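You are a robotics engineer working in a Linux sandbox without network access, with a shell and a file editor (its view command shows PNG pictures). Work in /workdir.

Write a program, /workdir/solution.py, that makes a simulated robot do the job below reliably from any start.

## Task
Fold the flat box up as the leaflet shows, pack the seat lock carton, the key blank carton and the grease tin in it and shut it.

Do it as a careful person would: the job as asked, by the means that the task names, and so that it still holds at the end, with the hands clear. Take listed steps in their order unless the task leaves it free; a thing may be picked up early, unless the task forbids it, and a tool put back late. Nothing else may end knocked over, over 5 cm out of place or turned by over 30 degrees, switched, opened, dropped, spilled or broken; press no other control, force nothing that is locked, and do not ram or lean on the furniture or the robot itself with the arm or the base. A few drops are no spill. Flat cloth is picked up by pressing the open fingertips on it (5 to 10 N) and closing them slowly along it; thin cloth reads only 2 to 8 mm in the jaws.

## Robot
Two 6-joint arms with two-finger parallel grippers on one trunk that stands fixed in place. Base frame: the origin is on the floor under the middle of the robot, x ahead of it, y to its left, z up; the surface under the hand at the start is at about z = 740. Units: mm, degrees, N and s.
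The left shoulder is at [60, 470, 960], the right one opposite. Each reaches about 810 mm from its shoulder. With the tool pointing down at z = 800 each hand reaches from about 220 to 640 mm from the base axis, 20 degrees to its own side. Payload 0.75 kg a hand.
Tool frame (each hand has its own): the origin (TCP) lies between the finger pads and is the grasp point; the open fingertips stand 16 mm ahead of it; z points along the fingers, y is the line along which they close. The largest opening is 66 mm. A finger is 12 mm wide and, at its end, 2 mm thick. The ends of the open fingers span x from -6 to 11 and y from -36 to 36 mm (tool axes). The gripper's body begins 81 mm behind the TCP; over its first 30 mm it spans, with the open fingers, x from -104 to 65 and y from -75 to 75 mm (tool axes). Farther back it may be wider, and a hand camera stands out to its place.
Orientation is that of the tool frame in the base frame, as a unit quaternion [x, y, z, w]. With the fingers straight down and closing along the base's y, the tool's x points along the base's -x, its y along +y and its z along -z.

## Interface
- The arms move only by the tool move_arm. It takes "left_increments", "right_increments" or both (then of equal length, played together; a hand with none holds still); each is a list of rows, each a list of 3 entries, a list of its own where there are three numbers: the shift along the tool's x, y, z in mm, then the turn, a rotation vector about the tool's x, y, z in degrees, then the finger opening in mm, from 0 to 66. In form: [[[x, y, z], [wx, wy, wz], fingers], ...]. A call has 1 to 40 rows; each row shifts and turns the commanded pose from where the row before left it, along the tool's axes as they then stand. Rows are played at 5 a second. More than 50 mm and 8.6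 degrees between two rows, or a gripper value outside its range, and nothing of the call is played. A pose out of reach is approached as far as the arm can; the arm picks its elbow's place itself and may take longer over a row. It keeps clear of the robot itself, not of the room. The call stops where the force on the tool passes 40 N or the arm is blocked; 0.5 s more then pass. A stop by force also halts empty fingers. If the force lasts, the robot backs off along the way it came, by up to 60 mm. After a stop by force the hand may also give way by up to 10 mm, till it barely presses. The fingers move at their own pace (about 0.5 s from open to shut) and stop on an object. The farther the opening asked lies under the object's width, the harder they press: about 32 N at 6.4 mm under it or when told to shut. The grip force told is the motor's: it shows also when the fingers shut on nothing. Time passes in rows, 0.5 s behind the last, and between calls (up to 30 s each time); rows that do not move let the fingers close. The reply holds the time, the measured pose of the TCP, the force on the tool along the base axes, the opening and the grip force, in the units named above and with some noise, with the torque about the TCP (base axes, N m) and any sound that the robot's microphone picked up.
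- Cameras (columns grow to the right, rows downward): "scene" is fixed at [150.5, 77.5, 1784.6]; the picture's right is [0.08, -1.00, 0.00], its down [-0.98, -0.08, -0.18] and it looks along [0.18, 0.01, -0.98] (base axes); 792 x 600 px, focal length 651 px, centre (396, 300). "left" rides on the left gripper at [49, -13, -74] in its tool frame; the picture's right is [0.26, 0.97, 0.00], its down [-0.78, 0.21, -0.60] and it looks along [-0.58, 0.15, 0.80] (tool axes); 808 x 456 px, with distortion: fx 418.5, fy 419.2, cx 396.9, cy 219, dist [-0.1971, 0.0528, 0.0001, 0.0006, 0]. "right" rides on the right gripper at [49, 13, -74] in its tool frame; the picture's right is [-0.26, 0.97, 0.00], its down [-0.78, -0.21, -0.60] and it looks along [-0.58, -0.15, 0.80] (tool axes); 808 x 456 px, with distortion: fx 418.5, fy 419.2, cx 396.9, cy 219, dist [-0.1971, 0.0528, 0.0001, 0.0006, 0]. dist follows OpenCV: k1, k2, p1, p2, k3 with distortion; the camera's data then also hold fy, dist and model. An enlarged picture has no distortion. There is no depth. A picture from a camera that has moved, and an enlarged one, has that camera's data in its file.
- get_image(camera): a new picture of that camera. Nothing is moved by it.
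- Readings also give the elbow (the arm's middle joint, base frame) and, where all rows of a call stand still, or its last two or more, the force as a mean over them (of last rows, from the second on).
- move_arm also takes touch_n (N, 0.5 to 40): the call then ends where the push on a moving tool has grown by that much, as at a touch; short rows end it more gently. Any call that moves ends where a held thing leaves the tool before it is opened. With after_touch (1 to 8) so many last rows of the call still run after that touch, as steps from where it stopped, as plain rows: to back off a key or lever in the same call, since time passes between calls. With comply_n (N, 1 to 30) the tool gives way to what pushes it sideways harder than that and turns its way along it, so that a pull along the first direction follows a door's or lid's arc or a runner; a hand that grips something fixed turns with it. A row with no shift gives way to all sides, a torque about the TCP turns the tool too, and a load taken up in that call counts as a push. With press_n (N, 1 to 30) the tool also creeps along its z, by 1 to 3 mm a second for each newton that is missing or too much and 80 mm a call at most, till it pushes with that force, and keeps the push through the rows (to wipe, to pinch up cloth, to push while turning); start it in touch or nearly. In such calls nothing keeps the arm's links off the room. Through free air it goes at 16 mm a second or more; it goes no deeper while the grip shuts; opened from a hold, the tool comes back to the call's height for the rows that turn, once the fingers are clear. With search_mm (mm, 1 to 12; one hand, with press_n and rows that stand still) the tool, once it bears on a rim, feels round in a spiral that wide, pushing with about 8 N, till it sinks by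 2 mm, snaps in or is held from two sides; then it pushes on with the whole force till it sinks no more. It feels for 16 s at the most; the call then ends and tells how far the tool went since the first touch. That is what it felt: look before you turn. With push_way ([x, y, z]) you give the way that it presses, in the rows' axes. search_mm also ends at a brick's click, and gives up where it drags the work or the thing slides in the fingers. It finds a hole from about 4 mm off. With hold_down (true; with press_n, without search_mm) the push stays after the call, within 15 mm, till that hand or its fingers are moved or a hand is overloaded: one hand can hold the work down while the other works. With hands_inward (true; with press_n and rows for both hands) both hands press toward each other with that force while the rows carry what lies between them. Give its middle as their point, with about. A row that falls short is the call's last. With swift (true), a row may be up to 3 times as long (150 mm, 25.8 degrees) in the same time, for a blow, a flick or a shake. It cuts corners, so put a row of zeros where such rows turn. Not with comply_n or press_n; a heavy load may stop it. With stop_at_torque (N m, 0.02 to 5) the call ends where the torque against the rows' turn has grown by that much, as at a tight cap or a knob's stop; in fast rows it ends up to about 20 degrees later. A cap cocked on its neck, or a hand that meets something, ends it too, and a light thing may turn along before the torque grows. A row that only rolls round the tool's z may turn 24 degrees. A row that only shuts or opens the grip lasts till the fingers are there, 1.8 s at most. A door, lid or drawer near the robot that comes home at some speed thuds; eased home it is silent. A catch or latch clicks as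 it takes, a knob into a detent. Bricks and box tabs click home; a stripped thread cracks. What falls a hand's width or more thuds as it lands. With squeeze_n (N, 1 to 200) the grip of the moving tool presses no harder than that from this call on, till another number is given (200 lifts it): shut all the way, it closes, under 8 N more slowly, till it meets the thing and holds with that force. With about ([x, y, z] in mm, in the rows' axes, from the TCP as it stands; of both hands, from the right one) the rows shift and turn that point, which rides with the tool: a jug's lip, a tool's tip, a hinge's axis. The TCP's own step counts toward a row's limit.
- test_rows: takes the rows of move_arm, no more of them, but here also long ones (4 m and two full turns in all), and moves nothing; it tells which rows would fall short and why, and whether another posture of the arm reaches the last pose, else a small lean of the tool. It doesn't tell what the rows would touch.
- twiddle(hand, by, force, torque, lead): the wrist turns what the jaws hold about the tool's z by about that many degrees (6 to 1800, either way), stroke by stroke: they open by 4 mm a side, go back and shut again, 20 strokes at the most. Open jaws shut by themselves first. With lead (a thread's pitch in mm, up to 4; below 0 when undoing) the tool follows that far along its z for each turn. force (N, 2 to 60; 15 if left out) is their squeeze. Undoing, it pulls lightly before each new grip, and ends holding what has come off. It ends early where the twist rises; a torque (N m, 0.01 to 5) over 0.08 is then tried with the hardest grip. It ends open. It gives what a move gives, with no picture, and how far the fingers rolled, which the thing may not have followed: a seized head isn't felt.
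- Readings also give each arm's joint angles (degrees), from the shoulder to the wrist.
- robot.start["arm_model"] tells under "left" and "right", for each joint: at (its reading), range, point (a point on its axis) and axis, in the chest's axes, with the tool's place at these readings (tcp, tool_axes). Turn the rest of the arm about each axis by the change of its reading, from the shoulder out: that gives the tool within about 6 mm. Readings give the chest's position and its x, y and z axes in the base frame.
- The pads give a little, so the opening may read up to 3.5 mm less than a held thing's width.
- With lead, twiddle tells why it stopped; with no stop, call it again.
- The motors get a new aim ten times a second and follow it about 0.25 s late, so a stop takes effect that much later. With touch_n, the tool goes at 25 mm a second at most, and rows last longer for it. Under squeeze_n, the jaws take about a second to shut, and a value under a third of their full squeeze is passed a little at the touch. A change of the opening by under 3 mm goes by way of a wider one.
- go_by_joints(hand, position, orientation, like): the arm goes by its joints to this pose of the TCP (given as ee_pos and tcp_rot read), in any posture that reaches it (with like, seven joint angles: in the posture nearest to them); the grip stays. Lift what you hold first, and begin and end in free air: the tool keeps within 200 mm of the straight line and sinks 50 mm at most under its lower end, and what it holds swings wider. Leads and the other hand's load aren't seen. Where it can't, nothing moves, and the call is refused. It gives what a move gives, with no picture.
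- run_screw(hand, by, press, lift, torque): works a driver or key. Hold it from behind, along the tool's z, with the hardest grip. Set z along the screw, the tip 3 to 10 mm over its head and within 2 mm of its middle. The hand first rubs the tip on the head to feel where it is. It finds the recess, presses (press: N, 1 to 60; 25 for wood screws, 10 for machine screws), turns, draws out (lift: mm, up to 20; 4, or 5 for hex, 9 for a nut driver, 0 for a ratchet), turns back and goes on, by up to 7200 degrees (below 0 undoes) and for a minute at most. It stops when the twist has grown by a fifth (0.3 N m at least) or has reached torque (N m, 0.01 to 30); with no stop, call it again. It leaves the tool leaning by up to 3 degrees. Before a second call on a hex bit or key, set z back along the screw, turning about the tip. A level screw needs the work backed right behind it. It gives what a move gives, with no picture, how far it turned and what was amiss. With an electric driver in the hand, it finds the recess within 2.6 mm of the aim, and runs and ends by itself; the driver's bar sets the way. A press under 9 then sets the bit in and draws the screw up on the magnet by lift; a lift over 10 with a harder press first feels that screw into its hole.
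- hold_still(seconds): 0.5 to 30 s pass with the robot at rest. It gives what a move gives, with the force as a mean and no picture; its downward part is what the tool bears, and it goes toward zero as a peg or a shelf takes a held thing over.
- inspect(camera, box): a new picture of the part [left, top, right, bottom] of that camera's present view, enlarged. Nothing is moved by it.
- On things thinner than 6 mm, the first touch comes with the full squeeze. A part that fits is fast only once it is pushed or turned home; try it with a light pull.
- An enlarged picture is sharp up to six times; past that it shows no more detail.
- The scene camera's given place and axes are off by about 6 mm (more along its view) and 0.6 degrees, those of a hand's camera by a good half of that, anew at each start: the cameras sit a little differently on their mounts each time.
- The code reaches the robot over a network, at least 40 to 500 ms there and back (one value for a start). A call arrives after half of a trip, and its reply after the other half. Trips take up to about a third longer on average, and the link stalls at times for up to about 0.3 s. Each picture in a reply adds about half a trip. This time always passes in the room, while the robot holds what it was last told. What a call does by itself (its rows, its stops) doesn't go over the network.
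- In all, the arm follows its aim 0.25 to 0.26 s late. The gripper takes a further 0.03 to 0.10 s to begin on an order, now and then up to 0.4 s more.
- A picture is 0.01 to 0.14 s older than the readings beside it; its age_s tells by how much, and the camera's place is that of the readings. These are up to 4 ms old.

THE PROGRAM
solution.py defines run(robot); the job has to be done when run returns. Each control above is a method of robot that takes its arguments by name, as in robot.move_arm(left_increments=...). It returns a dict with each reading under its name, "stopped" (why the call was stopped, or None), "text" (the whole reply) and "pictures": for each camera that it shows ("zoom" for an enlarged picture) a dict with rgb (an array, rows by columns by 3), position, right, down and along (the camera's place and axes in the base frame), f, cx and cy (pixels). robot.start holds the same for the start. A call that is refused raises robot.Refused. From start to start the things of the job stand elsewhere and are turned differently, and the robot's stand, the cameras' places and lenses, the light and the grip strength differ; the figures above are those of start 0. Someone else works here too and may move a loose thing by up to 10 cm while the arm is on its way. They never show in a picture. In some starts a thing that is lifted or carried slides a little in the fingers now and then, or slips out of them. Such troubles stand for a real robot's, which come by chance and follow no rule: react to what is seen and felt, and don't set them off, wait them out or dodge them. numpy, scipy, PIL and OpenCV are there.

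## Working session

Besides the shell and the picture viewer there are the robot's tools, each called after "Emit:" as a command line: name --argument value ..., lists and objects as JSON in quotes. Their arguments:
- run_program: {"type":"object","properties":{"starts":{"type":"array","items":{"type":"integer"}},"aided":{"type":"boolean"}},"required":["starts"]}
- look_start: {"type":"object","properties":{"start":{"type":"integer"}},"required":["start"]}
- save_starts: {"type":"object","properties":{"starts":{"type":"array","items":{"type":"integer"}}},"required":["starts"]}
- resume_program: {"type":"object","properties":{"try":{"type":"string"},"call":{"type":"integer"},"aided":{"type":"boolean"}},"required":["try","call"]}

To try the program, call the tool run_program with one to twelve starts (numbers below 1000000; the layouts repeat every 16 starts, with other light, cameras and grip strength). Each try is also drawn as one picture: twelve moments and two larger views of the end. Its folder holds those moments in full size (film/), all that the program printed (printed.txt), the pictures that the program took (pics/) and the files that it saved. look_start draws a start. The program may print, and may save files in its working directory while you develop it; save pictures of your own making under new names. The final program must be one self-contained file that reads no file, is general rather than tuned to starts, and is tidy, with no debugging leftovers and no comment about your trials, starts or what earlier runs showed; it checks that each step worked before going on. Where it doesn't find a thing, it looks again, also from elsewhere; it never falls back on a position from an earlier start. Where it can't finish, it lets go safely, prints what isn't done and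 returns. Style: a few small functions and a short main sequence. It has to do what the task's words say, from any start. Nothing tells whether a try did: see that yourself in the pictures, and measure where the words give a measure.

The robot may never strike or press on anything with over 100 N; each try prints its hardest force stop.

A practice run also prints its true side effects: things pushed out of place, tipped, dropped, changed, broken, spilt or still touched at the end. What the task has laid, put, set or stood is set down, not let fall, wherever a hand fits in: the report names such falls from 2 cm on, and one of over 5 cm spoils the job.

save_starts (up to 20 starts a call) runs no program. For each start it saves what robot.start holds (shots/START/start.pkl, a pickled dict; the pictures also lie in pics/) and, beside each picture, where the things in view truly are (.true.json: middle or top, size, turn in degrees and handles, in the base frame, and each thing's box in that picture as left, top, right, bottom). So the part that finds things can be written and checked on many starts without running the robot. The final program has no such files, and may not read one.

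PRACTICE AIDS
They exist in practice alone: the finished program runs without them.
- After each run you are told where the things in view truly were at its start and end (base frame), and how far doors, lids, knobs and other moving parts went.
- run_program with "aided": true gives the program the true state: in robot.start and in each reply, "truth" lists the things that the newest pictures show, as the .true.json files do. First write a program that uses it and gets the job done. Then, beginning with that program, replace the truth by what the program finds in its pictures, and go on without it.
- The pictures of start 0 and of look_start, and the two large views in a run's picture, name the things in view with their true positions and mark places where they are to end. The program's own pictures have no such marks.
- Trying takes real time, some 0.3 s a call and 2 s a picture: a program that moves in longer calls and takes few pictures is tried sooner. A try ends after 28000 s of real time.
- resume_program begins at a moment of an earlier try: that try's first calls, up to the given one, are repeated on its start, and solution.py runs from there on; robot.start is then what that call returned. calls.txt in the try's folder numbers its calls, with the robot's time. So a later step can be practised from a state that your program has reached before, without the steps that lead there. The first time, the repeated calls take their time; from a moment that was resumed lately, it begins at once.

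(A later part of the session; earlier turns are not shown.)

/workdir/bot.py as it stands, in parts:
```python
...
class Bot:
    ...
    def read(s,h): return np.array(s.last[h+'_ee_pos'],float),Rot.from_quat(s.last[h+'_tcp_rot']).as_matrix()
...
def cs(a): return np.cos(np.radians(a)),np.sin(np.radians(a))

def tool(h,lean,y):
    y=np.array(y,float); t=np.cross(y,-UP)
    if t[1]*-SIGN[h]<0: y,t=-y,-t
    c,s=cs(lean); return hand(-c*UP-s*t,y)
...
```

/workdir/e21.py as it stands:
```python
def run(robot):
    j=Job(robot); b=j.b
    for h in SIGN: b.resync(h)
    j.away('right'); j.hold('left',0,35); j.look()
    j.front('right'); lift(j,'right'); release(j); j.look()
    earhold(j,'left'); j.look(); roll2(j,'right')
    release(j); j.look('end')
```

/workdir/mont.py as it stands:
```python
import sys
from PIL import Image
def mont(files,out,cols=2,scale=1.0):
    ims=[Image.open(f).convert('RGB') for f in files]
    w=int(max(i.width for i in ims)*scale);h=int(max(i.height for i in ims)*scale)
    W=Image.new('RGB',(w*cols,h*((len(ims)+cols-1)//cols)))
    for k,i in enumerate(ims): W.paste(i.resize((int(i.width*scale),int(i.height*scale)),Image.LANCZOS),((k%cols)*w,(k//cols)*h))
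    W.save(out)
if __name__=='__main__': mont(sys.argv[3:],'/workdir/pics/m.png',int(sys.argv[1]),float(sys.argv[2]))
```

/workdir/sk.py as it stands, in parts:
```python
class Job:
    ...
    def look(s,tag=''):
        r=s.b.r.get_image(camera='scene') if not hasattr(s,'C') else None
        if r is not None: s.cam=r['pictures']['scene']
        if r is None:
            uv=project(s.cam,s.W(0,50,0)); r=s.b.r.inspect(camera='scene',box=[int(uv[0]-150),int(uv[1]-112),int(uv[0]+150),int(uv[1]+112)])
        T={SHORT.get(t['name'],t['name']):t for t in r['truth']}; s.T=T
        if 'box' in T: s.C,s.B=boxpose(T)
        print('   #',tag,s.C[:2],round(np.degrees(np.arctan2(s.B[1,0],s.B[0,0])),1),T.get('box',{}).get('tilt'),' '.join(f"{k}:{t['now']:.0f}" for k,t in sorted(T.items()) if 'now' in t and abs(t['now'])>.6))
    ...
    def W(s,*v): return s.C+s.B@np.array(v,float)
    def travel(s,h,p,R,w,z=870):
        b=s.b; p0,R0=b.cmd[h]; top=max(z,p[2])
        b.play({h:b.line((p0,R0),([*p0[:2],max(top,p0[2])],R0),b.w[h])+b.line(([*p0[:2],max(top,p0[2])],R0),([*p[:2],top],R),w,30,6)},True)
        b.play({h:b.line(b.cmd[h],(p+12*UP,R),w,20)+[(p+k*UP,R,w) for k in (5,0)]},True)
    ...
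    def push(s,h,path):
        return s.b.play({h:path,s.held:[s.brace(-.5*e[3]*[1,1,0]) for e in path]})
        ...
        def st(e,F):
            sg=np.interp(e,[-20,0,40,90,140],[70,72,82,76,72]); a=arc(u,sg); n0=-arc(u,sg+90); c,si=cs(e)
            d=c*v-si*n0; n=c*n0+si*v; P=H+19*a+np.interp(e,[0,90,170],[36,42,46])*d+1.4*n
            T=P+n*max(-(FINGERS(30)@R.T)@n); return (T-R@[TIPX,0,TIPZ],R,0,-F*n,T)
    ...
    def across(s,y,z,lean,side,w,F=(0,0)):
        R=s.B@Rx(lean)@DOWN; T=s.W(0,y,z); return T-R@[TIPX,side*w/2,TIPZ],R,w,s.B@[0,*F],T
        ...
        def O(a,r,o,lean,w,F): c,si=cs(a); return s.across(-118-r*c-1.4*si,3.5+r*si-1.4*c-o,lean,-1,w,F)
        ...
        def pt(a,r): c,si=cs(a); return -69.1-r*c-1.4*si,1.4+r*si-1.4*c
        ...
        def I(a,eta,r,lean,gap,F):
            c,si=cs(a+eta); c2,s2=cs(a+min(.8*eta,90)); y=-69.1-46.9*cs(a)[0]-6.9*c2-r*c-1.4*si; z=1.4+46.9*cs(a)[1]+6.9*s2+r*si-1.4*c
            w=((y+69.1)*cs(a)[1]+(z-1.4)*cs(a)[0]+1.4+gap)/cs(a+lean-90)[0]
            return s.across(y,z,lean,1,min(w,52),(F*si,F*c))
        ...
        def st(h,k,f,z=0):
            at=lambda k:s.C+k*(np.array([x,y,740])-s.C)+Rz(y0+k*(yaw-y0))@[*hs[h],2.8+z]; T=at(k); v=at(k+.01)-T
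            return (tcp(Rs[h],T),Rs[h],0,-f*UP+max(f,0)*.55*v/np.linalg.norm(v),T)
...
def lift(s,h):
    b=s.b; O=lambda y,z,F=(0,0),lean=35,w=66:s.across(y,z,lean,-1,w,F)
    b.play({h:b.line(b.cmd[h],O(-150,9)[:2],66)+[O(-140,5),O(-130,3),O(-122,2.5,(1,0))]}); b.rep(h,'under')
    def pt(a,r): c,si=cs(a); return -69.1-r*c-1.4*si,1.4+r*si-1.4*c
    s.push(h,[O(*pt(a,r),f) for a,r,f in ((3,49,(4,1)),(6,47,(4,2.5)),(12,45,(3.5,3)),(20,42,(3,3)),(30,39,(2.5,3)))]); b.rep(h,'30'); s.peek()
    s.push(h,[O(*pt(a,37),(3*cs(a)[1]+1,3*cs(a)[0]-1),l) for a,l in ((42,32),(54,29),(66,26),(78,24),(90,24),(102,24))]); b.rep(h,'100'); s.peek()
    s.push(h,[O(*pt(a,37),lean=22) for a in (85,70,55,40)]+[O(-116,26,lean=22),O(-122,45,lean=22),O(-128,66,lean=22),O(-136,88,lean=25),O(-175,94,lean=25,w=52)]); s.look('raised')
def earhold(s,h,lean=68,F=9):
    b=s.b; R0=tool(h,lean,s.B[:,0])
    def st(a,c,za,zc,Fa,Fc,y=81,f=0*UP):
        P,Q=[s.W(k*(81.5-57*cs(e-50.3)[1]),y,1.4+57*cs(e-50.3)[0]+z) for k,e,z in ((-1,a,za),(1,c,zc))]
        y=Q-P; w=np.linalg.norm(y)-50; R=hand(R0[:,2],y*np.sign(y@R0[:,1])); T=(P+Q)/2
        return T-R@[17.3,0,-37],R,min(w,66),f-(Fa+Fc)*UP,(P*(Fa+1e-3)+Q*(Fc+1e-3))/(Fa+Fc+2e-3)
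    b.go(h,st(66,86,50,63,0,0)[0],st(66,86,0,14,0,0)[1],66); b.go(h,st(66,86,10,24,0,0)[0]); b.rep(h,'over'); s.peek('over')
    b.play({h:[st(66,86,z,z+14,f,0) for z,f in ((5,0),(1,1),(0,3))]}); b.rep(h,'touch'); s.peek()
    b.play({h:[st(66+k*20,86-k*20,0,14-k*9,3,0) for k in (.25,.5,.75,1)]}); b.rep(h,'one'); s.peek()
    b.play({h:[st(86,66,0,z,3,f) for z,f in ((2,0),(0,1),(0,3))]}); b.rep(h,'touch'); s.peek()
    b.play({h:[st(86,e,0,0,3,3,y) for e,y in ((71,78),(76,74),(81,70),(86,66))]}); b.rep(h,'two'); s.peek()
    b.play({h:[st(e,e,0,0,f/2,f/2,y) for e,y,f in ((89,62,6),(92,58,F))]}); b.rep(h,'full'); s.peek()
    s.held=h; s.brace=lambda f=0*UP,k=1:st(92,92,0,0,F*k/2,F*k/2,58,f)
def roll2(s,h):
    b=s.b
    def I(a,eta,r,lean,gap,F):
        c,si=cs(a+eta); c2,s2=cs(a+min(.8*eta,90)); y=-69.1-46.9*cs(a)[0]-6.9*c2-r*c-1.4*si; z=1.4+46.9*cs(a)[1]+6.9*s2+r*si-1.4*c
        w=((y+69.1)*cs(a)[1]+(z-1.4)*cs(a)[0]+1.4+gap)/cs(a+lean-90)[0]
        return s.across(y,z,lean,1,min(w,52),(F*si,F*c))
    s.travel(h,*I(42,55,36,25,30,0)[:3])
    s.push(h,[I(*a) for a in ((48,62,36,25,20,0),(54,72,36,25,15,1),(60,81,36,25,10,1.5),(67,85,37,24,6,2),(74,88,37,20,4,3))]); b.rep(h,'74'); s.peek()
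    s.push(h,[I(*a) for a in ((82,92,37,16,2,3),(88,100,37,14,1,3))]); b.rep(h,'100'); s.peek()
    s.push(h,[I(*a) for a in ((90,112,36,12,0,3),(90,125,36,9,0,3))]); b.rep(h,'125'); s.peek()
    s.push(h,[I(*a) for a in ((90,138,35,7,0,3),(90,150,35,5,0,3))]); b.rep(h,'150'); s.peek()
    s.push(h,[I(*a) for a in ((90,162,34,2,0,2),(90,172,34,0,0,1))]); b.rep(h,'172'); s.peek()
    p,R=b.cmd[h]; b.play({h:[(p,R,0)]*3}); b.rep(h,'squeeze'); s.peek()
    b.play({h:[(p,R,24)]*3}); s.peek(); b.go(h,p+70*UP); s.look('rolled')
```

Emit:
resume_program --try "026_start0" --call 84 --aided true

```text
start 0: the program ran to its end; ended at 204 s after 73 calls; force stops 0; side effects: none; picture: runs/039_start0/film.png
truly, at the start (base frame, mm): flat box middle [374.0, 86.0, 741.0], turned 9.0 degrees; seat lock carton middle [328.0, -274.0, 751.0], turned -96.0 degrees; flat box inside top [374.0, 88.0, 743.0], turned 9.0 degrees; key blank carton middle [487.0, -122.0, 749.0], turned 166.0 degrees; grease tin middle [358.0, 450.0, 750.0], turned -23.0 degrees; flat box inner wall middle [397.0, -58.0, 741.0], turned to 0.0 degrees (shut 90.0, open 0.0); flat box wall top middle [393.0, -32.0, 741.0], turned to -0.0 degrees (shut 90.0, open 0.0); flat box left front ear middle [285.0, -24.0, 741.0], turned to -0.0 degrees (shut 90.0, open 0.0); flat box front wall middle [389.0, -5.0, 741.0], turned to -0.0 degrees (shut 90.0, open 0.0); flat box lid middle [345.0, 264.0, 741.0], turned to 0.0 degrees (shut 90.0, open 0.0); flat box back wall middle [359.0, 178.0, 741.0], turned to -0.0 degrees (shut 90.0, open 0.0); flat box left side middle [270.0, 70.0, 741.0], turned to -0.0 degrees (shut 90.0, open 0.0); flat box right front ear middle [493.0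, 9.0, 741.0], turned to -0.0 degrees (shut 90.0, open 0.0); flat box right lid wing middle [438.0, 282.0, 741.0], turned to 0.0 degrees (shut 90.0, open 0.0); flat box left lid wing middle [251.0, 252.0, 741.0], turned to 0.0 degrees (shut 90.0, open 0.0); flat box right back ear middle [463.0, 194.0, 741.0], turned to 0.0 degrees (shut 90.0, open 0.0)
truly, at the end (base frame, mm): flat box middle [398.0, 58.0, 742.0], turned 9.0 degrees; seat lock carton middle [328.0, -274.0, 751.0], turned -96.0 degrees; flat box inside top [397.0, 60.0, 743.0], turned 9.0 degrees; key blank carton middle [498.0, -154.0, 749.0], turned -154.0 degrees; flat box inner wall middle [415.0, -51.0, 793.0], turned to 9.5 degrees (shut 90.0, open 0.0); flat box wall top middle [415.0, -51.0, 767.0], turned to 55.0 degrees (shut 90.0, open 0.0); flat box front wall middle [412.0, -30.0, 753.0], turned to 27.9 degrees (shut 90.0, open 0.0); flat box left front ear middle [347.0, -26.0, 773.0], turned to 71.2 degrees (shut 90.0, open 0.0); flat box right front ear middle [476.0, -6.0, 774.0], turned to 69.0 degrees (shut 90.0, open 0.0); flat box left back ear middle [321.0, 122.0, 772.0], turned to 71.0 degrees (shut 90.0, open 0.0); flat box right back ear middle [454.0, 138.0, 774.0], turned to 80.8 degrees (shut 90.0, open 0.0); flat box left side middle [309.0, 45.0, 764.0], turned to 70.8 degrees (shut 90.0, open 0.0); flat box right side middle [488.0, 73.0, 763.0], turned to 64.5 degrees (shut 90.0, open 0.0); flat box back wall middle [383.0, 150.0, 742.0], turned to -0.0 degrees (shut 90.0, open 0.0); flat box lid middle [370.0, 237.0, 742.0], turned to 0.0 degrees (shut 90.0, open 0.0); flat box left lid wing middle [276.0, 225.0, 742.0], turned to 0.5 degrees (shut 90.0, open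 0.0)
truly, parts that move: flat box inner wall turns from 90 (shut) to 0 (open) degrees: 0 at the start, 0 to 32.2 on the way, 9.5 at the end; flat box wall top turns from 90 (shut) to 0 (open) degrees: -0 at the start, -0 to 104.8 on the way, 55 at the end; flat box left front ear turns from 90 (shut) to 0 (open) degrees: -0 at the start, -0 to 124 on the way, 71.2 at the end; flat box front wall turns from 90 (shut) to 0 (open) degrees: -0 at the start, -0 to 100.5 on the way, 27.9 at the end; flat box lid turns from 90 (shut) to 0 (open) degrees: 0 at the start, -0.2 to 0 on the way, 0 at the end; flat box back wall turns from 90 (shut) to 0 (open) degrees: -0 at the start, -0 to 0.2 on the way, -0 at the end; flat box left side turns from 90 (shut) to 0 (open) degrees: -0 at the start, -0 to 92 on the way, 70.8 at the end; flat box right front ear turns from 90 (shut) to 0 (open) degrees: -0 at the start, -0 to 124 on the way, 69 at the end
11 side+:65 side-:65 top:43
touch l err [4.5 2.6 0.4] rot [-0.2  0.2  1. ] F [-3.8, 4.5, 8.9] w 65.9 0.1
   #  [397.6  21. ] 4.3 0 bear+:69 bear-:70 fear+:69 fear-:71 front:38 inner:11 side+:65 side-:69 top:43
one l err [ 0.7  1.3 -0.8] rot [ 0.2 -0.1  0.1] F [-5.9, 3.6, 7.3] w 65.9 0.0
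   #  [397.6  21. ] 4.3 0 bear+:69 bear-:68 fear+:69 fear-:82 front:38 inner:11 side+:65 side-:86 top:43
touch l err [0.6 0.6 1.3] rot [-0.2 -1.1 -0.4] F [-7.2, 4.9, 13.3] w 65.1 0.0
   #  [398.1  20. ] 4.1 0 bear+:68 bear-:68 fear+:69 fear-:80 front:38 inner:11 side+:68 side-:86 top:43
two l err [6.8 4.1 3.7] rot [-0.4 -1.4  0.4] F [-7.0, 8.2, 17.1] w 45.9 0.0
   #  [401.  15.] 4.9 0 bear+:76 bear-:78 fear+:75 fear-:72 front:37 inner:11 side+:82 side-:80 top:43
full l err [6.  1.2 4.8] rot [-0.6 -0.7  0.4] F [-4.7, 5.4, 18.6] w 35.9 0.0
   #  [401.   14.9] 5.0 0 bear+:93 bear-:93 fear+:82 fear-:75 front:35 inner:11 side+:88 side-:82 top:43
   #  [401.   14.9] 5.0 0 bear+:93 bear-:93 fear+:82 fear-:75 front:35 inner:11 side+:88 side-:82 top:43
74 r err [ 1.4 -4.  -2.2] rot [-0.3  0.1 -0.7] F [-9.8, -10.9, 6.7] w 48.8 0.8
   #  [401.1  14.9] 4.8 0 bear+:106 bear-:102 fear+:86 fear-:80 front:43 inner:17 side+:90 side-:84 top:88
100 r err [ 11.1 -12.5  -2.4] rot [-0.5 -0.2 -0.9] F [-7.4, -12.7, 5.9] w 47.4 1.7
   #  [400.8  30. ] 9.2 0 bear+:132 bear-:115 fear+:80 fear-:88 front:23 inner:19 side+:84 side-:92 top:101
125 r err [ 14.5 -16.4  -3.7] rot [-1.  -0.3 -1.5] F [-8.6, -13.3, 4.4] w 39.2 1.8
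   #  [400.  36.] 10.8 0 bear+:130 bear-:120 fear+:71 fear-:88 front:3 inner:19 side+:72 side-:92 top:102
150 r err [ 4.8 -7.6 -3.7] rot [-0.4  0.3 -0.5] F [-9.8, -10.8, 3.2] w 27.4 0.1
   #  [396.8  52.7] 9.2 0 bear+:136 bear-:116 fear+:69 fear-:71 front:21 inner:14 side+:71 side-:77 top:55
172 r err [ 5.4 -2.2  1.9] rot [ 0.1 -0.5 -0.2] F [-9.5, -11.5, 4.8] w 15.9 4.7
   #  [396.8  53.2] 9.2 0 bear+:137 bear-:116 fear+:69 fear-:71 front:26 inner:14 side+:72 side-:76 top:59
squeeze r err [ 5.2 -1.6  3.8] rot [-0.2 -0.4  0.7] F [-1.4, -4.2, 8.7] w 12.6 32.3
   #  [396.8  53.4] 9.3 0 bear+:137 bear-:116 fear+:69 fear-:71 front:28 inner:9 side+:72 side-:76 top:71
   #  [396.8  53.4] 9.3 0 bear+:137 bear-:116 fear+:69 fear-:71 front:28 inner:10 side+:72 side-:76 top:55
   # rolled [396.8  53.4] 9.3 0 bear+:137 bear-:116 fear+:69 fear-:71 front:28 inner:10 side+:72 side-:76 top:55
   # end [397.6  58.3] 8.8 0 bear+:81 bear-:71 fear+:69 fear-:71 front:28 inner:10 side+:64 side-:71 top:55
```

```bash
cd /workdir && head -32 runs/039_start0/printed.txt; python mont.py 3 0.66 $(ls runs/039_start0/pics/*zoom.png | sed -n '8,11p;16,20p')
```

```text
   # start [394.3  19.9] 2.7 0 bear+:69 bear-:71 fear+:69 fear-:71 side+:66 side-:65
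bias left [ 1.  8.  6. -1. -3. -1.]
bias right [ 0.  6.  7. -1. -1.  0.]
hold l err [ 0.5 -0.6  0.9] rot [-0.  -0.1 -0.1] F [-3.8, 4.4, 19.3] w 0.0 24.8
   #  [393.4  20.2] 2.7 0 bear+:69 bear-:71 fear+:69 fear-:71 side+:66 side-:65
edge r err [-0.5  1.   0.2] rot [ 0.3  0.2 -0.6] F [-3.6, -16.3, 4.7] w 62.2 6.8
bite1 r err [-6.4 15.4  4. ] rot [ 1.8 -0.3  0.6] F [2.1, -3.3, -3.4] w 60.7 1.4
   #  [393.7  20.1] 2.6 0 bear+:69 bear-:71 fear+:69 fear-:71 front:12 inner:23 side+:66 side-:65 top:27
   #  [393.7  20.1] 2.7 0 bear+:69 bear-:71 fear+:69 fear-:71 inner:8 side+:66 side-:65 top:10
90 r err [ 3.8 -0.8  0.7] rot [ 0.4 -0.1 -0.3] F [-8.7, -13.5, 4.2] w 25.9 2.1
   #  [394.3  21. ] 3.0 0 bear+:69 bear-:71 fear+:69 fear-:71 front:6 inner:32 side+:66 side-:65 top:53
138 r err [ 3.5 -3.   0.4] rot [ 0.  -0.4 -0.3] F [12.5, 9.5, -2.8] w 25.5 1.7
   #  [394.2  21.8] 2.9 0 bear+:69 bear-:71 fear+:78 fear-:78 front:1 inner:28 side+:66 side-:65 top:105
   # hook [394.2  20.7] 2.9 0 bear+:69 bear-:71 fear+:69 fear-:71 front:1 inner:14 side+:66 side-:65 top:52
under r err [-0.5  3.7  0.4] rot [ 0.1 -0.1  0. ] F [-3.2, -2.8, 3.8] w 65.9 1.0
30 r err [ 4.1 -8.5 -3.4] rot [-0.6  0.7 -1. ] F [-2.4, -8.3, -10.2] w 65.9 1.0
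   #  [394.6  20.8] 3.1 0 bear+:69 bear-:71 fear+:69 fear-:71 front:21 inner:14 side+:66 side-:65 top:52
100 r err [ 6.9  2.1 10.3] rot [ 1.3 -0.8 -0.7] F [-6.3, -11.6, 12.2] w 65.9 0.1
   #  [396.9  22. ] 4.3 0 bear+:69 bear-:71 fear+:124 fear-:124 front:100 inner:11 side+:66 side-:66 top:39
   # raised [396.9  22. ] 4.3 0 bear+:69 bear-:71 fear+:69 fear-:71 front:38 inner:11 side+:65 side-:65 top:43
   #  [397.6  21. ] 4.3 0 bear+:69 bear-:71 fear+:69 fear-:71 front:38 inner:11 side+:65 side-:65 top:43
over l err [2.2 0.4 0.9] rot [-0.1 -0.2  0.1] F [-4.4, 4.7, 4.6] w 65.9 0.0
   # over [397.6  21. ] 4.3 0 bear+:69 bear-:71 fear+:69 fear-:71 front:38 inner:11 side+:65 side-:65 top:43
touch l err [4.5 2.6 0.4] rot [-0.2  0.2  1. ] F [-3.8, 4.5, 8.9] w 65.9 0.1
   #  [397.6  21. ] 4.3 0 bear+:69 bear-:70 fear+:69 fear-:71 front:38 inner:11 side+:65 side-:69 top:43
one l err [ 0.7  1.3 -0.8] rot [ 0.2 -0.1  0.1] F [-5.9, 3.6, 7.3] w 65.9 0.0
   #  [397.6  21. ] 4.3 0 bear+:69 bear-:68 fear+:69 fear-:82 front:38 inner:11 side+:65 side-:86 top:43
touch l err [0.6 0.6 1.3] rot [-0.2 -1.1 -0.4] F [-7.2, 4.9, 13.3] w 65.1 0.0
   #  [398.1  20. ] 4.1 0 bear+:68 bear-:68 fear+:69 fear-:80 front:38 inner:11 side+:68 side-:86 top:43
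two l err [6.8 4.1 3.7] rot [-0.4 -1.4  0.4] F [-7.0, 8.2, 17.1] w 45.9 0.0
   #  [401.  15.] 4.9 0 bear+:76 bear-:78 fear+:75 fear-:72 front:37 inner:11 side+:82 side-:80 top:43
full l err [6.  1.2 4.8] rot [-0.6 -0.7  0.4] F [-4.7, 5.4, 18.6] w 35.9 0.0
```

View /workdir/pics/m.png

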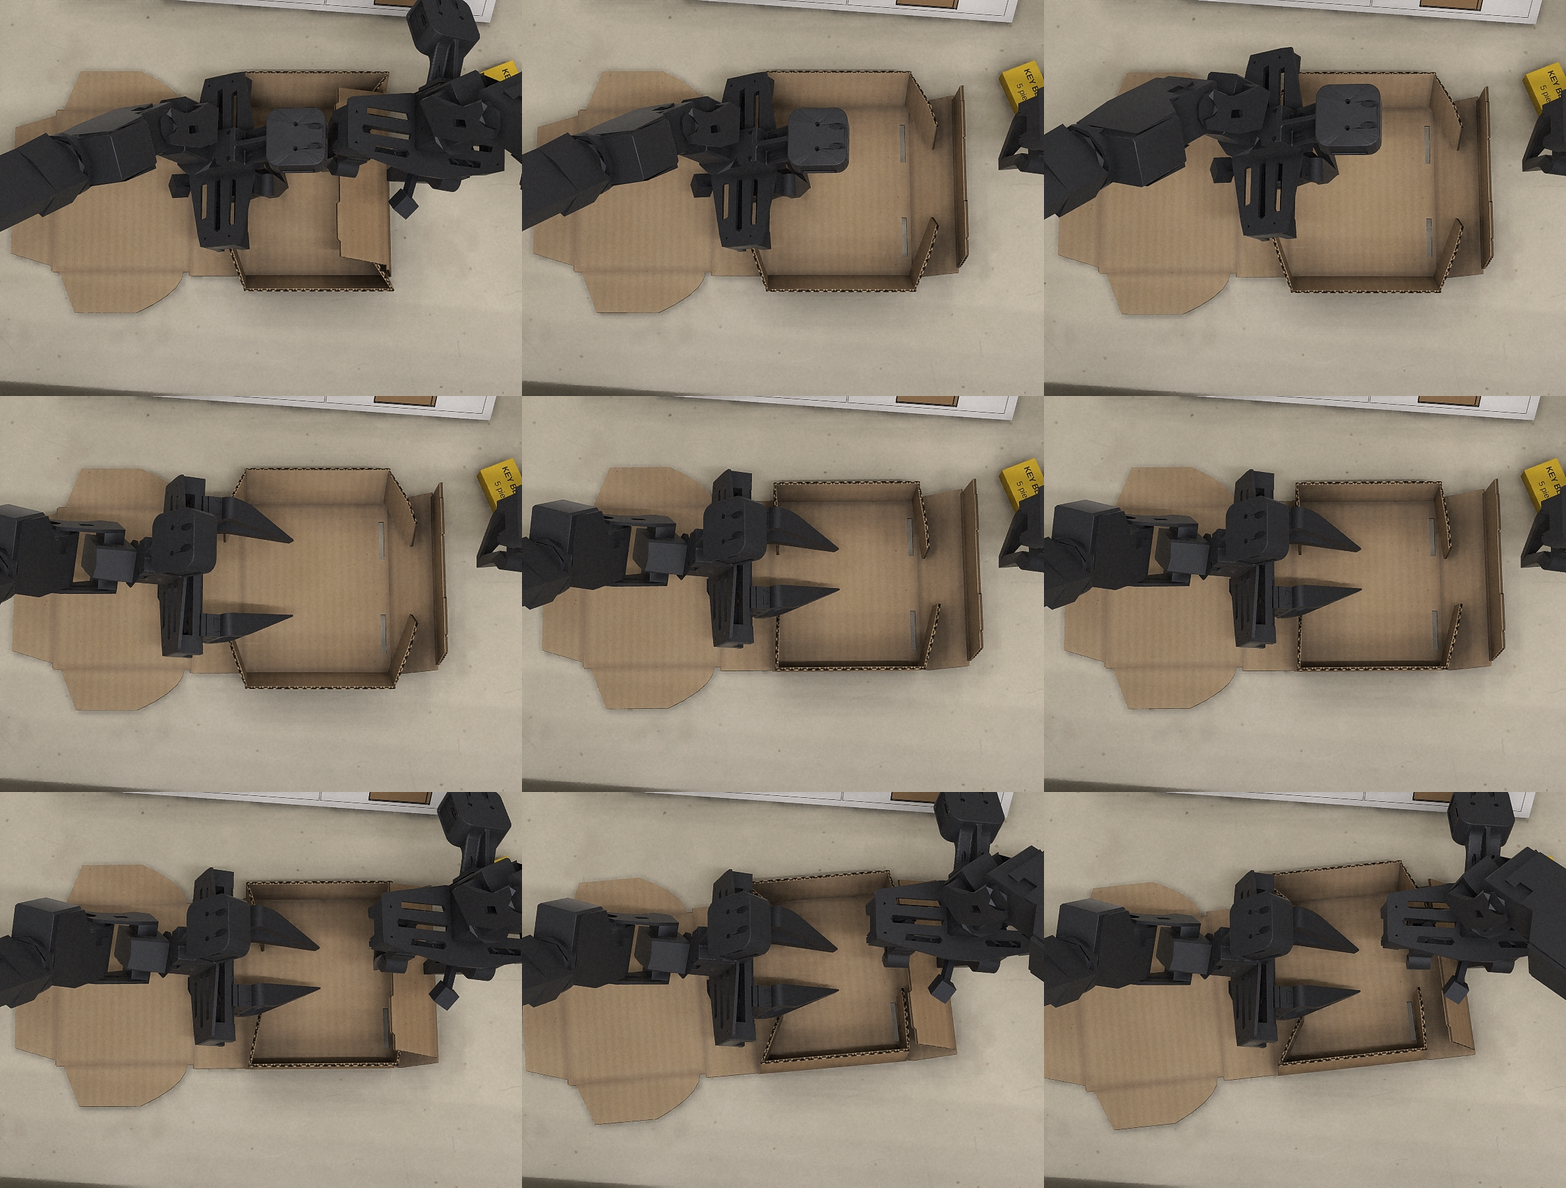

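```bash
cd /workdir && python - <<'E'
s=open('sk.py').read()
s=s.replace("""[O(*pt(a,37),lean=22) for a in (85,70,55,40)]+[O(-116,26,lean=22),O(-122,45,lean=22),O(-128,66,lean=22),O(-136,88,lean=25),O(-175,94,lean=25,w=52)]); s.look('raised')""",
"""[O(*pt(a,37),lean=22) for a in (85,70,55,45)]+[O(-108,30,lean=22),O(-112,50,lean=22),O(-116,75,lean=20),O(-120,100,lean=18),O(-124,125,lean=18),O(-175,125,lean=25,w=52)]); s.look('raised')""")
s=s.replace("for e,y,f in ((89,62,6),(92,58,F))","for e,y,f in ((90,63,6),(94,60,8),(97,58,F))").replace("st(92,92,0,0,F*k/2,F*k/2,58,f)","st(97,97,0,0,F*k/2,F*k/2,58,f)")
open('sk.py','w').write(s)
E
./mk sk.py e21.py; grep -n . runs/039_start0/calls.txt | sed -n 112,122p
```

```text
112:112 163.7 s inspect
113:113 166.2 s move_arm
114:114 167.8 s move_arm
115:115 167.9 s inspect
116:116 169.8 s move_arm
117:117 169.9 s inspect
118:118 172.9 s move_arm
119:119 173.0 s inspect
120:120 174.2 s move_arm
121:121 175.7 s move_arm
122:122 175.8 s inspect
```

Emit:
resume_program --try "026_start0" --call 84 --aided true

```text
start 0: the program ran to its end; ended at 205 s after 73 calls; force stops 1, the hardest at 40 N; side effects: none; picture: runs/040_start0/film.png
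truly, at the start (base frame, mm): flat box middle [374.0, 86.0, 741.0], turned 9.0 degrees; seat lock carton middle [328.0, -274.0, 751.0], turned -96.0 degrees; flat box inside top [374.0, 88.0, 743.0], turned 9.0 degrees; key blank carton middle [487.0, -122.0, 749.0], turned 166.0 degrees; grease tin middle [358.0, 450.0, 750.0], turned -23.0 degrees; flat box inner wall middle [397.0, -58.0, 741.0], turned to 0.0 degrees (shut 90.0, open 0.0); flat box wall top middle [393.0, -32.0, 741.0], turned to -0.0 degrees (shut 90.0, open 0.0); flat box left front ear middle [285.0, -24.0, 741.0], turned to -0.0 degrees (shut 90.0, open 0.0); flat box front wall middle [389.0, -5.0, 741.0], turned to -0.0 degrees (shut 90.0, open 0.0); flat box lid middle [345.0, 264.0, 741.0], turned to 0.0 degrees (shut 90.0, open 0.0); flat box back wall middle [359.0, 178.0, 741.0], turned to -0.0 degrees (shut 90.0, open 0.0); flat box left side middle [270.0, 70.0, 741.0], turned to -0.0 degrees (shut 90.0, open 0.0); flat box right front ear middle [493.0, 9.0, 741.0], turned to -0.0 degrees (shut 90.0, open 0.0); flat box right lid wing middle [438.0, 282.0, 741.0], turned to 0.0 degrees (shut 90.0, open 0.0); flat box left lid wing middle [251.0, 252.0, 741.0], turned to 0.0 degrees (shut 90.0, open 0.0); flat box right back ear middle [463.0, 194.0, 741.0], turned to 0.0 degrees (shut 90.0, open 0.0)
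truly, at the end (base frame, mm): flat box middle [441.0, -42.0, 741.0], turned 16.0 degrees; seat lock carton middle [328.0, -274.0, 751.0], turned -96.0 degrees; flat box inside top [441.0, -40.0, 743.0], turned 16.0 degrees; key blank carton middle [498.0, -154.0, 749.0], turned -154.0 degrees; flat box inner wall middle [464.0, -123.0, 801.0], turned to 29.9 degrees (shut 90.0, open 0.0); flat box left back ear middle [358.0, 12.0, 772.0], turned to 71.0 degrees (shut 90.0, open 0.0); flat box left front ear middle [401.0, -131.0, 773.0], turned to 71.4 degrees (shut 90.0, open 0.0); flat box front wall middle [464.0, -123.0, 759.0], turned to 48.1 degrees (shut 90.0, open 0.0); flat box left side middle [355.0, -66.0, 764.0], turned to 70.8 degrees (shut 90.0, open 0.0); flat box right back ear middle [485.0, 48.0, 772.0], turned to 69.5 degrees (shut 90.0, open 0.0); flat box right front ear middle [523.0, -97.0, 773.0], turned to 70.6 degrees (shut 90.0, open 0.0); flat box back wall middle [416.0, 48.0, 742.0], turned to 0.0 degrees (shut 90.0, open 0.0); flat box right side middle [527.0, -17.0, 764.0], turned to 70.3 degrees (shut 90.0, open 0.0); flat box lid middle [393.0, 132.0, 742.0], turned to -0.0 degrees (shut 90.0, open 0.0); flat box left lid wing middle [301.0, 109.0, 742.0], turned to 0.5 degrees (shut 90.0, open 0.0); flat box right lid wing middle [483.0, 160.0, 742.0], turned to 0.3 degrees (shut 90.0, open 0.0)
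truly, parts that move: flat box inner wall turns from 90 (shut) to 0 (open) degrees: 0 at the start, 0 to 60.6 on the way, 29.9 at the end; flat box wall top turns from 90 (shut) to 0 (open) degrees: -0 at the start, -0 to 104.5 on the way, 52.4 at the end; flat box left front ear turns from 90 (shut) to 0 (open) degrees: -0 at the start, -0 to 125.9 on the way, 71.4 at the end; flat box front wall turns from 90 (shut) to 0 (open) degrees: -0 at the start, -0 to 101.1 on the way, 48.1 at the end; flat box lid turns from 90 (shut) to 0 (open) degrees: 0 at the start, -0.4 to 0.1 on the way, -0 at the end; flat box back wall turns from 90 (shut) to 0 (open) degrees: -0 at the start, -0 to 0.9 on the way, 0 at the end; flat box left side turns from 90 (shut) to 0 (open) degrees: -0 at the start, -0 to 92.2 on the way, 70.8 at the end; flat box right front ear turns from 90 (shut) to 0 (open) degrees: -0 at the start, -0 to 126.2 on the way, 70.6 at the end
71 front:41 inner:12 side+:65 side-:69 top:43
one l err [ 0.1  1.4 -0.7] rot [ 0.1 -0.1 -0. ] F [-6.7, 4.8, 8.4] w 65.9 0.1
   #  [397.2  21. ] 4.1 0 bear+:69 bear-:67 fear+:70 fear-:83 front:41 inner:12 side+:65 side-:87 top:43
touch l err [-0.3  0.8  1.3] rot [-0.1 -1.1 -0.5] F [-7.6, 6.1, 14.1] w 65.1 0.1
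   #  [397.6  20. ] 3.7 0 bear+:68 bear-:67 fear+:70 fear-:82 front:41 inner:12 side+:68 side-:86 top:43
two l err [6.1 4.9 1.3] rot [ 0.  -0.9  0.2] F [-6.8, 8.8, 15.5] w 44.8 0.0
   #  [406.    9.6] 7.4 0 bear+:69 bear-:66 fear+:80 fear-:75 front:39 inner:12 side+:85 side-:81 top:43
full l err [7.1 2.9 1.9] rot [ 0.  -1.4  0.3] F [-5.4, 8.4, 18.1] w 29.6 0.0
   #  [414.4  -2.6] 10.5 1 back:1 bear+:70 bear-:62 fear+:88 fear-:84 front:38 inner:12 side+:92 side-:88 top:43
   #  [414.4  -2.6] 10.5 1 back:1 bear+:70 bear-:62 fear+:88 fear-:84 front:38 inner:12 side+:92 side-:88 top:43
74 r err [-1.7  2.9  3.8] rot [ 0.2  0.3 -0.1] F [-10.7, -8.8, 10.5] w 48.8 0.1
   #  [428.9 -18.9] 15.2 0 bear+:85 bear-:66 fear+:89 fear-:107 front:72 inner:18 side+:92 side-:89 top:89
100 r err [ 4.4 -1.7 14.7] rot [ 0.5 -0.1 -1.4] F [-16.6, -16.7, 23.6] w 47.7 1.4
   #  [428.9 -18.7] 15.3 0 bear+:87 bear-:65 fear+:89 fear-:113 front:77 inner:19 side+:92 side-:92 top:90
  NOTE stopped in row 2 (right hand): the force on the tool passed its limit at 40 N (the readings are from after the stop); the commanded pose is now the measured one
125 r err [0. 0. 0.] rot [0. 0. 0.] F [7.7, 7.2, 3.7] w 38.9 0.4
   #  [429.3 -18.7] 15.5 0 bear+:88 bear-:65 fear+:89 fear-:113 front:78 inner:18 side+:92 side-:92 top:90
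150 r err [ 8.2  6.9 24.4] rot [ 2.  -1.8  0.3] F [-8.0, -5.8, 14.6] w 26.3 0.1
   #  [429.3 -18.7] 15.5 0 bear+:88 bear-:65 fear+:89 fear-:89 front:82 inner:60 side+:92 side-:92 top:68
172 r err [ 7.3 10.6 21.3] rot [ 2.6 -2.5  0.6] F [-6.6, -6.0, 5.7] w 13.3 0.0
   #  [429.3 -18.7] 15.5 0 bear+:88 bear-:65 fear+:89 fear-:89 front:83 inner:61 side+:92 side-:92 top:71
squeeze r err [ 7.2  8.6 19.5] rot [ 2.  -2.1  0.6] F [0.3, 1.0, 6.0] w 0.0 25.2
   #  [429.3 -18.7] 15.5 0 bear+:88 bear-:65 fear+:89 fear-:89 front:83 inner:55 side+:92 side-:91 top:74
   #  [429.6 -28.1] 14.8 0 bear+:76 bear-:60 fear+:89 fear-:89 front:83 inner:56 side+:92 side-:91 top:73
   # rolled [429.6 -28.1] 14.8 0 bear+:76 bear-:60 fear+:89 fear-:88 front:49 inner:30 side+:92 side-:91 top:52
   # end [441.4 -41.8] 15.7 0 bear+:70 bear-:71 fear+:71 fear-:71 front:48 inner:30 side+:70 side-:71 top:52
```

```bash
cd /workdir && sed -n 17,34p runs/040_start0/printed.txt
```

```text
   #  [395.  21.] 3.4 0 bear+:69 bear-:71 fear+:69 fear-:71 front:23 inner:15 side+:66 side-:65 top:52
100 r err [ 6.9  2.5 10.4] rot [ 1.6 -0.5 -0.8] F [-7.3, -11.1, 11.7] w 65.5 0.1
   #  [396.8  22. ] 4.2 0 bear+:69 bear-:71 fear+:126 fear-:126 front:101 inner:12 side+:66 side-:65 top:39
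   # raised [396.8  22. ] 4.2 0 bear+:69 bear-:71 fear+:70 fear-:71 front:41 inner:12 side+:65 side-:65 top:43
   #  [397.2  21. ] 4.1 0 bear+:69 bear-:71 fear+:70 fear-:71 front:41 inner:12 side+:65 side-:65 top:43
over l err [ 0.2  0.1 -0.3] rot [ 0.1 -0.2 -0.2] F [-5.5, 5.1, 5.9] w 65.9 0.1
   # over [397.2  21. ] 4.1 0 bear+:69 bear-:71 fear+:70 fear-:71 front:41 inner:12 side+:65 side-:65 top:43
touch l err [3.8 2.  0.4] rot [-0.1  0.1  0.3] F [-4.3, 4.3, 7.3] w 65.9 0.0
   #  [397.2  21. ] 4.1 0 bear+:69 bear-:70 fear+:70 fear-:71 front:41 inner:12 side+:65 side-:69 top:43
one l err [ 0.1  1.4 -0.7] rot [ 0.1 -0.1 -0. ] F [-6.7, 4.8, 8.4] w 65.9 0.1
   #  [397.2  21. ] 4.1 0 bear+:69 bear-:67 fear+:70 fear-:83 front:41 inner:12 side+:65 side-:87 top:43
touch l err [-0.3  0.8  1.3] rot [-0.1 -1.1 -0.5] F [-7.6, 6.1, 14.1] w 65.1 0.1
   #  [397.6  20. ] 3.7 0 bear+:68 bear-:67 fear+:70 fear-:82 front:41 inner:12 side+:68 side-:86 top:43
two l err [6.1 4.9 1.3] rot [ 0.  -0.9  0.2] F [-6.8, 8.8, 15.5] w 44.8 0.0
   #  [406.    9.6] 7.4 0 bear+:69 bear-:66 fear+:80 fear-:75 front:39 inner:12 side+:85 side-:81 top:43
full l err [7.1 2.9 1.9] rot [ 0.  -1.4  0.3] F [-5.4, 8.4, 18.1] w 29.6 0.0
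   #  [414.4  -2.6] 10.5 1 back:1 bear+:70 bear-:62 fear+:88 fear-:84 front:38 inner:12 side+:92 side-:88 top:43
   #  [414.4  -2.6] 10.5 1 back:1 bear+:70 bear-:62 fear+:88 fear-:84 front:38 inner:12 side+:92 side-:88 top:43
```

```bash
cd /workdir && python - <<'E'
s=open('sk.py').read()
s=s.replace("""[O(*pt(a,37),lean=22) for a in (85,70,55,45)]+[O(-108,30,lean=22),O(-112,50,lean=22),O(-116,75,lean=20),""",
"""[O(*pt(a,r),lean=22) for a,r in ((95,46),(82,50),(68,54),(56,58))]+[O(-110,60,lean=22),O(-116,78,lean=20),""")
s=s.replace("""b=s.b; R0=tool(h,lean,s.B[:,0])
    def st(a,c""","""b=s.b; R0=tool(h,lean,s.B[:,0]); C,B=s.C,s.B
    def st(a,c""").replace("P,Q=[s.W(k*(81.5-57*cs(e-50.3)[1]),y,1.4+57*cs(e-50.3)[0]+z) for","P,Q=[C+B@[k*(81.5-57*cs(e-50.3)[1]),y,1.4+57*cs(e-50.3)[0]+z] for")
s=s.replace("((71,78),(76,74),(81,70),(86,66))","((71,80),(76,79),(81,78),(86,77))").replace("((90,63,6),(94,60,8),(97,58,F))","((90,76,6),(94,75,6),(97,74,F))").replace("F*k/2,F*k/2,58,f)","F*k/2,F*k/2,74,f)").replace("def earhold(s,h,lean=68,F=9)","def earhold(s,h,lean=68,F=6)")
open('sk.py','w').write(s)
E
./mk sk.py e21.py
```

```text
(no output)
```

Emit:
resume_program --try "026_start0" --call 84 --aided true

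```text
start 0: the program ran to its end; ended at 203 s after 73 calls; force stops 1, the hardest at 40 N; side effects: none; picture: runs/041_start0/film.png
truly, at the start (base frame, mm): flat box middle [374.0, 86.0, 741.0], turned 9.0 degrees; seat lock carton middle [328.0, -274.0, 751.0], turned -96.0 degrees; flat box inside top [374.0, 88.0, 743.0], turned 9.0 degrees; key blank carton middle [487.0, -122.0, 749.0], turned 166.0 degrees; grease tin middle [358.0, 450.0, 750.0], turned -23.0 degrees; flat box inner wall middle [397.0, -58.0, 741.0], turned to 0.0 degrees (shut 90.0, open 0.0); flat box wall top middle [393.0, -32.0, 741.0], turned to -0.0 degrees (shut 90.0, open 0.0); flat box left front ear middle [285.0, -24.0, 741.0], turned to -0.0 degrees (shut 90.0, open 0.0); flat box front wall middle [389.0, -5.0, 741.0], turned to -0.0 degrees (shut 90.0, open 0.0); flat box lid middle [345.0, 264.0, 741.0], turned to 0.0 degrees (shut 90.0, open 0.0); flat box back wall middle [359.0, 178.0, 741.0], turned to -0.0 degrees (shut 90.0, open 0.0); flat box left side middle [270.0, 70.0, 741.0], turned to -0.0 degrees (shut 90.0, open 0.0); flat box right front ear middle [493.0, 9.0, 741.0], turned to -0.0 degrees (shut 90.0, open 0.0); flat box right lid wing middle [438.0, 282.0, 741.0], turned to 0.0 degrees (shut 90.0, open 0.0); flat box left lid wing middle [251.0, 252.0, 741.0], turned to 0.0 degrees (shut 90.0, open 0.0); flat box right back ear middle [463.0, 194.0, 741.0], turned to 0.0 degrees (shut 90.0, open 0.0)
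truly, at the end (base frame, mm): flat box middle [410.0, 22.0, 741.0], turned 10.0 degrees; seat lock carton middle [328.0, -274.0, 751.0], turned -96.0 degrees; flat box inside top [410.0, 24.0, 743.0], turned 10.0 degrees; key blank carton middle [498.0, -154.0, 749.0], turned -154.0 degrees; flat box inner wall middle [425.0, -65.0, 803.0], turned to 14.9 degrees (shut 90.0, open 0.0); flat box wall top middle [427.0, -77.0, 779.0], turned to 57.4 degrees (shut 90.0, open 0.0); flat box front wall middle [424.0, -62.0, 759.0], turned to 46.6 degrees (shut 90.0, open 0.0); flat box left front ear middle [360.0, -62.0, 773.0], turned to 71.4 degrees (shut 90.0, open 0.0); flat box right front ear middle [485.0, -42.0, 773.0], turned to 69.7 degrees (shut 90.0, open 0.0); flat box left back ear middle [333.0, 85.0, 772.0], turned to 71.0 degrees (shut 90.0, open 0.0); flat box right back ear middle [463.0, 107.0, 772.0], turned to 69.4 degrees (shut 90.0, open 0.0); flat box left side middle [322.0, 7.0, 764.0], turned to 70.9 degrees (shut 90.0, open 0.0); flat box back wall middle [395.0, 114.0, 742.0], turned to 0.1 degrees (shut 90.0, open 0.0); flat box right side middle [498.0, 37.0, 764.0], turned to 70.3 degrees (shut 90.0, open 0.0); flat box lid middle [380.0, 200.0, 742.0], turned to -0.1 degrees (shut 90.0, open 0.0); flat box left lid wing middle [286.0, 187.0, 742.0], turned to 0.5 degrees (shut 90.0, open 0.0)
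truly, parts that move: flat box inner wall turns from 90 (shut) to 0 (open) degrees: 0 at the start, 0 to 33.6 on the way, 14.9 at the end; flat box wall top turns from 90 (shut) to 0 (open) degrees: -0 at the start, -0 to 106 on the way, 57.4 at the end; flat box left front ear turns from 90 (shut) to 0 (open) degrees: -0 at the start, -0 to 125.5 on the way, 71.4 at the end; flat box front wall turns from 90 (shut) to 0 (open) degrees: -0 at the start, -0 to 100.9 on the way, 46.6 at the end; flat box lid turns from 90 (shut) to 0 (open) degrees: 0 at the start, -0.2 to 0 on the way, -0.1 at the end; flat box back wall turns from 90 (shut) to 0 (open) degrees: -0 at the start, -0 to 1 on the way, 0.1 at the end; flat box left side turns from 90 (shut) to 0 (open) degrees: -0 at the start, -0 to 91.2 on the way, 70.9 at the end; flat box right front ear turns from 90 (shut) to 0 (open) degrees: -0 at the start, -0 to 125.6 on the way, 69.7 at the end
70 fear-:71 front:49 inner:12 side+:65 side-:68 top:41
one l err [ 1.   2.  -0.9] rot [ 0.  -0.2  0.2] F [-6.4, 4.6, 8.9] w 65.9 0.1
   #  [397.1  21. ] 4.1 0 bear+:70 bear-:68 fear+:70 fear-:84 front:46 inner:12 side+:65 side-:86 top:41
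touch l err [0.9 1.  1.4] rot [-0.1 -1.5 -0.4] F [-7.1, 6.8, 13.5] w 65.5 0.1
   #  [397.1  20. ] 3.8 0 bear+:69 bear-:68 fear+:70 fear-:83 front:46 inner:12 side+:67 side-:86 top:41
two l err [5.1 3.6 2. ] rot [-0.2 -1.7  0.1] F [1.8, 2.7, 14.4] w 44.8 0.1
   #  [399.3  17.7] 5.2 0 bear+:67 bear-:69 fear+:81 fear-:76 front:42 inner:12 side+:85 side-:80 top:41
full l err [4.3 2.3 2.9] rot [-0.4 -0.7  0.5] F [-6.4, 8.8, 17.4] w 28.1 0.0
   #  [401.7  13.6] 6.2 1 back:1 bear+:68 bear-:70 fear+:88 fear-:82 front:41 inner:12 side+:92 side-:86 top:41
   #  [401.7  13.6] 6.2 1 back:1 bear+:68 bear-:70 fear+:88 fear-:82 front:41 inner:12 side+:92 side-:86 top:41
74 r err [ 0.8 -1.8 -1.6] rot [-0.2  0.1 -0.2] F [-8.3, -9.8, 5.6] w 48.5 0.1
   #  [402.   12.7] 5.9 0 bear+:67 bear-:69 fear+:88 fear-:82 front:40 inner:20 side+:92 side-:87 top:91
100 r err [ 6.4 -8.2  9.5] rot [-0.2  0.3 -1.3] F [-16.0, -18.9, 21.1] w 47.7 2.7
   #  [404.6  14.8] 7.1 0 bear+:71 bear-:69 fear+:88 fear-:93 front:46 inner:14 side+:92 side-:90 top:102
  NOTE stopped in row 2 (right hand): the force on the tool passed its limit at 40 N (the readings are from after the stop); the commanded pose is now the measured one
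125 r err [0. 0. 0.] rot [0. 0. 0.] F [8.2, 6.2, 5.3] w 44.0 1.5
   #  [407.6  17.3] 8.1 0 bear+:74 bear-:70 fear+:88 fear-:92 front:45 inner:16 side+:91 side-:90 top:101
150 r err [14.6 -0.9 30.1] rot [ 1.7 -1.9 -0.9] F [-11.9, -13.7, 21.8] w 28.9 4.5
   #  [410.1  20. ] 9.3 0 bear+:76 bear-:69 fear+:88 fear-:91 front:48 inner:17 side+:92 side-:90 top:99
172 r err [14.   6.7 33.1] rot [ 2.6 -2.9  0.7] F [-8.0, -9.7, 18.7] w 19.6 15.5
   #  [410.1  20. ] 9.3 0 bear+:77 bear-:69 fear+:88 fear-:89 front:45 inner:20 side+:92 side-:90 top:98
squeeze r err [14.1  6.5 33.1] rot [ 2.4 -2.8  1. ] F [-5.7, -8.0, 20.5] w 17.8 31.5
   #  [410.1  20. ] 9.3 0 bear+:77 bear-:69 fear+:88 fear-:88 front:43 inner:19 side+:92 side-:91 top:99
   #  [410.4  22.4] 9.6 0 bear+:80 bear-:71 fear+:88 fear-:87 front:32 inner:21 side+:92 side-:91 top:102
   # rolled [410.4  22.2] 9.6 0 bear+:80 bear-:71 fear+:88 fear-:88 front:47 inner:15 side+:92 side-:91 top:57
   # end [410.2  22.2] 9.6 0 bear+:69 bear-:71 fear+:70 fear-:71 front:47 inner:15 side+:70 side-:71 top:57
```

```bash
cd /workdir && sed -n 18,33p runs/041_start0/printed.txt
```

```text
100 r err [ 6.7  2.  10.3] rot [ 1.6 -0.7 -0.7] F [-7.3, -11.0, 11.3] w 65.5 0.1
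   #  [396.5  22. ] 4.1 0 bear+:69 bear-:71 fear+:126 fear-:126 front:101 inner:12 side+:66 side-:66 top:39
   # raised [396.5  22. ] 4.1 0 bear+:69 bear-:71 fear+:70 fear-:71 front:49 inner:12 side+:65 side-:65 top:41
   #  [397.   21.2] 4.0 0 bear+:69 bear-:71 fear+:70 fear-:71 front:49 inner:12 side+:65 side-:65 top:41
over l err [ 1.7  1.4 -0. ] rot [0.3 0.2 0.3] F [-6.9, 3.9, 5.4] w 65.9 0.1
   # over [397.   21.2] 4.0 0 bear+:69 bear-:71 fear+:70 fear-:71 front:49 inner:12 side+:65 side-:65 top:41
touch l err [5.5 2.9 0.4] rot [-0.3  0.1  1.3] F [-3.5, 4.3, 8.8] w 65.9 0.1
   #  [397.   21.2] 4.0 0 bear+:69 bear-:71 fear+:70 fear-:71 front:49 inner:12 side+:65 side-:68 top:41
one l err [ 1.   2.  -0.9] rot [ 0.  -0.2  0.2] F [-6.4, 4.6, 8.9] w 65.9 0.1
   #  [397.1  21. ] 4.1 0 bear+:70 bear-:68 fear+:70 fear-:84 front:46 inner:12 side+:65 side-:86 top:41
touch l err [0.9 1.  1.4] rot [-0.1 -1.5 -0.4] F [-7.1, 6.8, 13.5] w 65.5 0.1
   #  [397.1  20. ] 3.8 0 bear+:69 bear-:68 fear+:70 fear-:83 front:46 inner:12 side+:67 side-:86 top:41
two l err [5.1 3.6 2. ] rot [-0.2 -1.7  0.1] F [1.8, 2.7, 14.4] w 44.8 0.1
   #  [399.3  17.7] 5.2 0 bear+:67 bear-:69 fear+:81 fear-:76 front:42 inner:12 side+:85 side-:80 top:41
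full l err [4.3 2.3 2.9] rot [-0.4 -0.7  0.5] F [-6.4, 8.8, 17.4] w 28.1 0.0
   #  [401.7  13.6] 6.2 1 back:1 bear+:68 bear-:70 fear+:88 fear-:82 front:41 inner:12 side+:92 side-:86 top:41
```

```bash
cd /workdir && python - <<'E'
s=open('sk.py').read()
s=s.replace("""    s.travel(h,*I(42,55,36,25,30,0)[:3])
    s.push(h,[I(*a) for a in ((48,62,36,25,20,0),(54,72,36,25,15,1),(60,81,36,25,10,1.5),(67,85,37,24,6,2),(74,88,37,20,4,3))])""",
"""    s.travel(h,*s.across(-130,68,25,1,52)[:3])
    s.push(h,[s.across(-115,69,25,1,52)]+[I(*a) for a in ((42,55,33,25,30,0),(49,62,33,25,20,1),(56,68,34,25,15,1.5),(63,74,34,25,10,2),(70,79,35,24,6,2.5),(76,84,36,20,4,3))])""")
open('sk.py','w').write(s)
E
./mk sk.py e21.py
```

```text
(no output)
```

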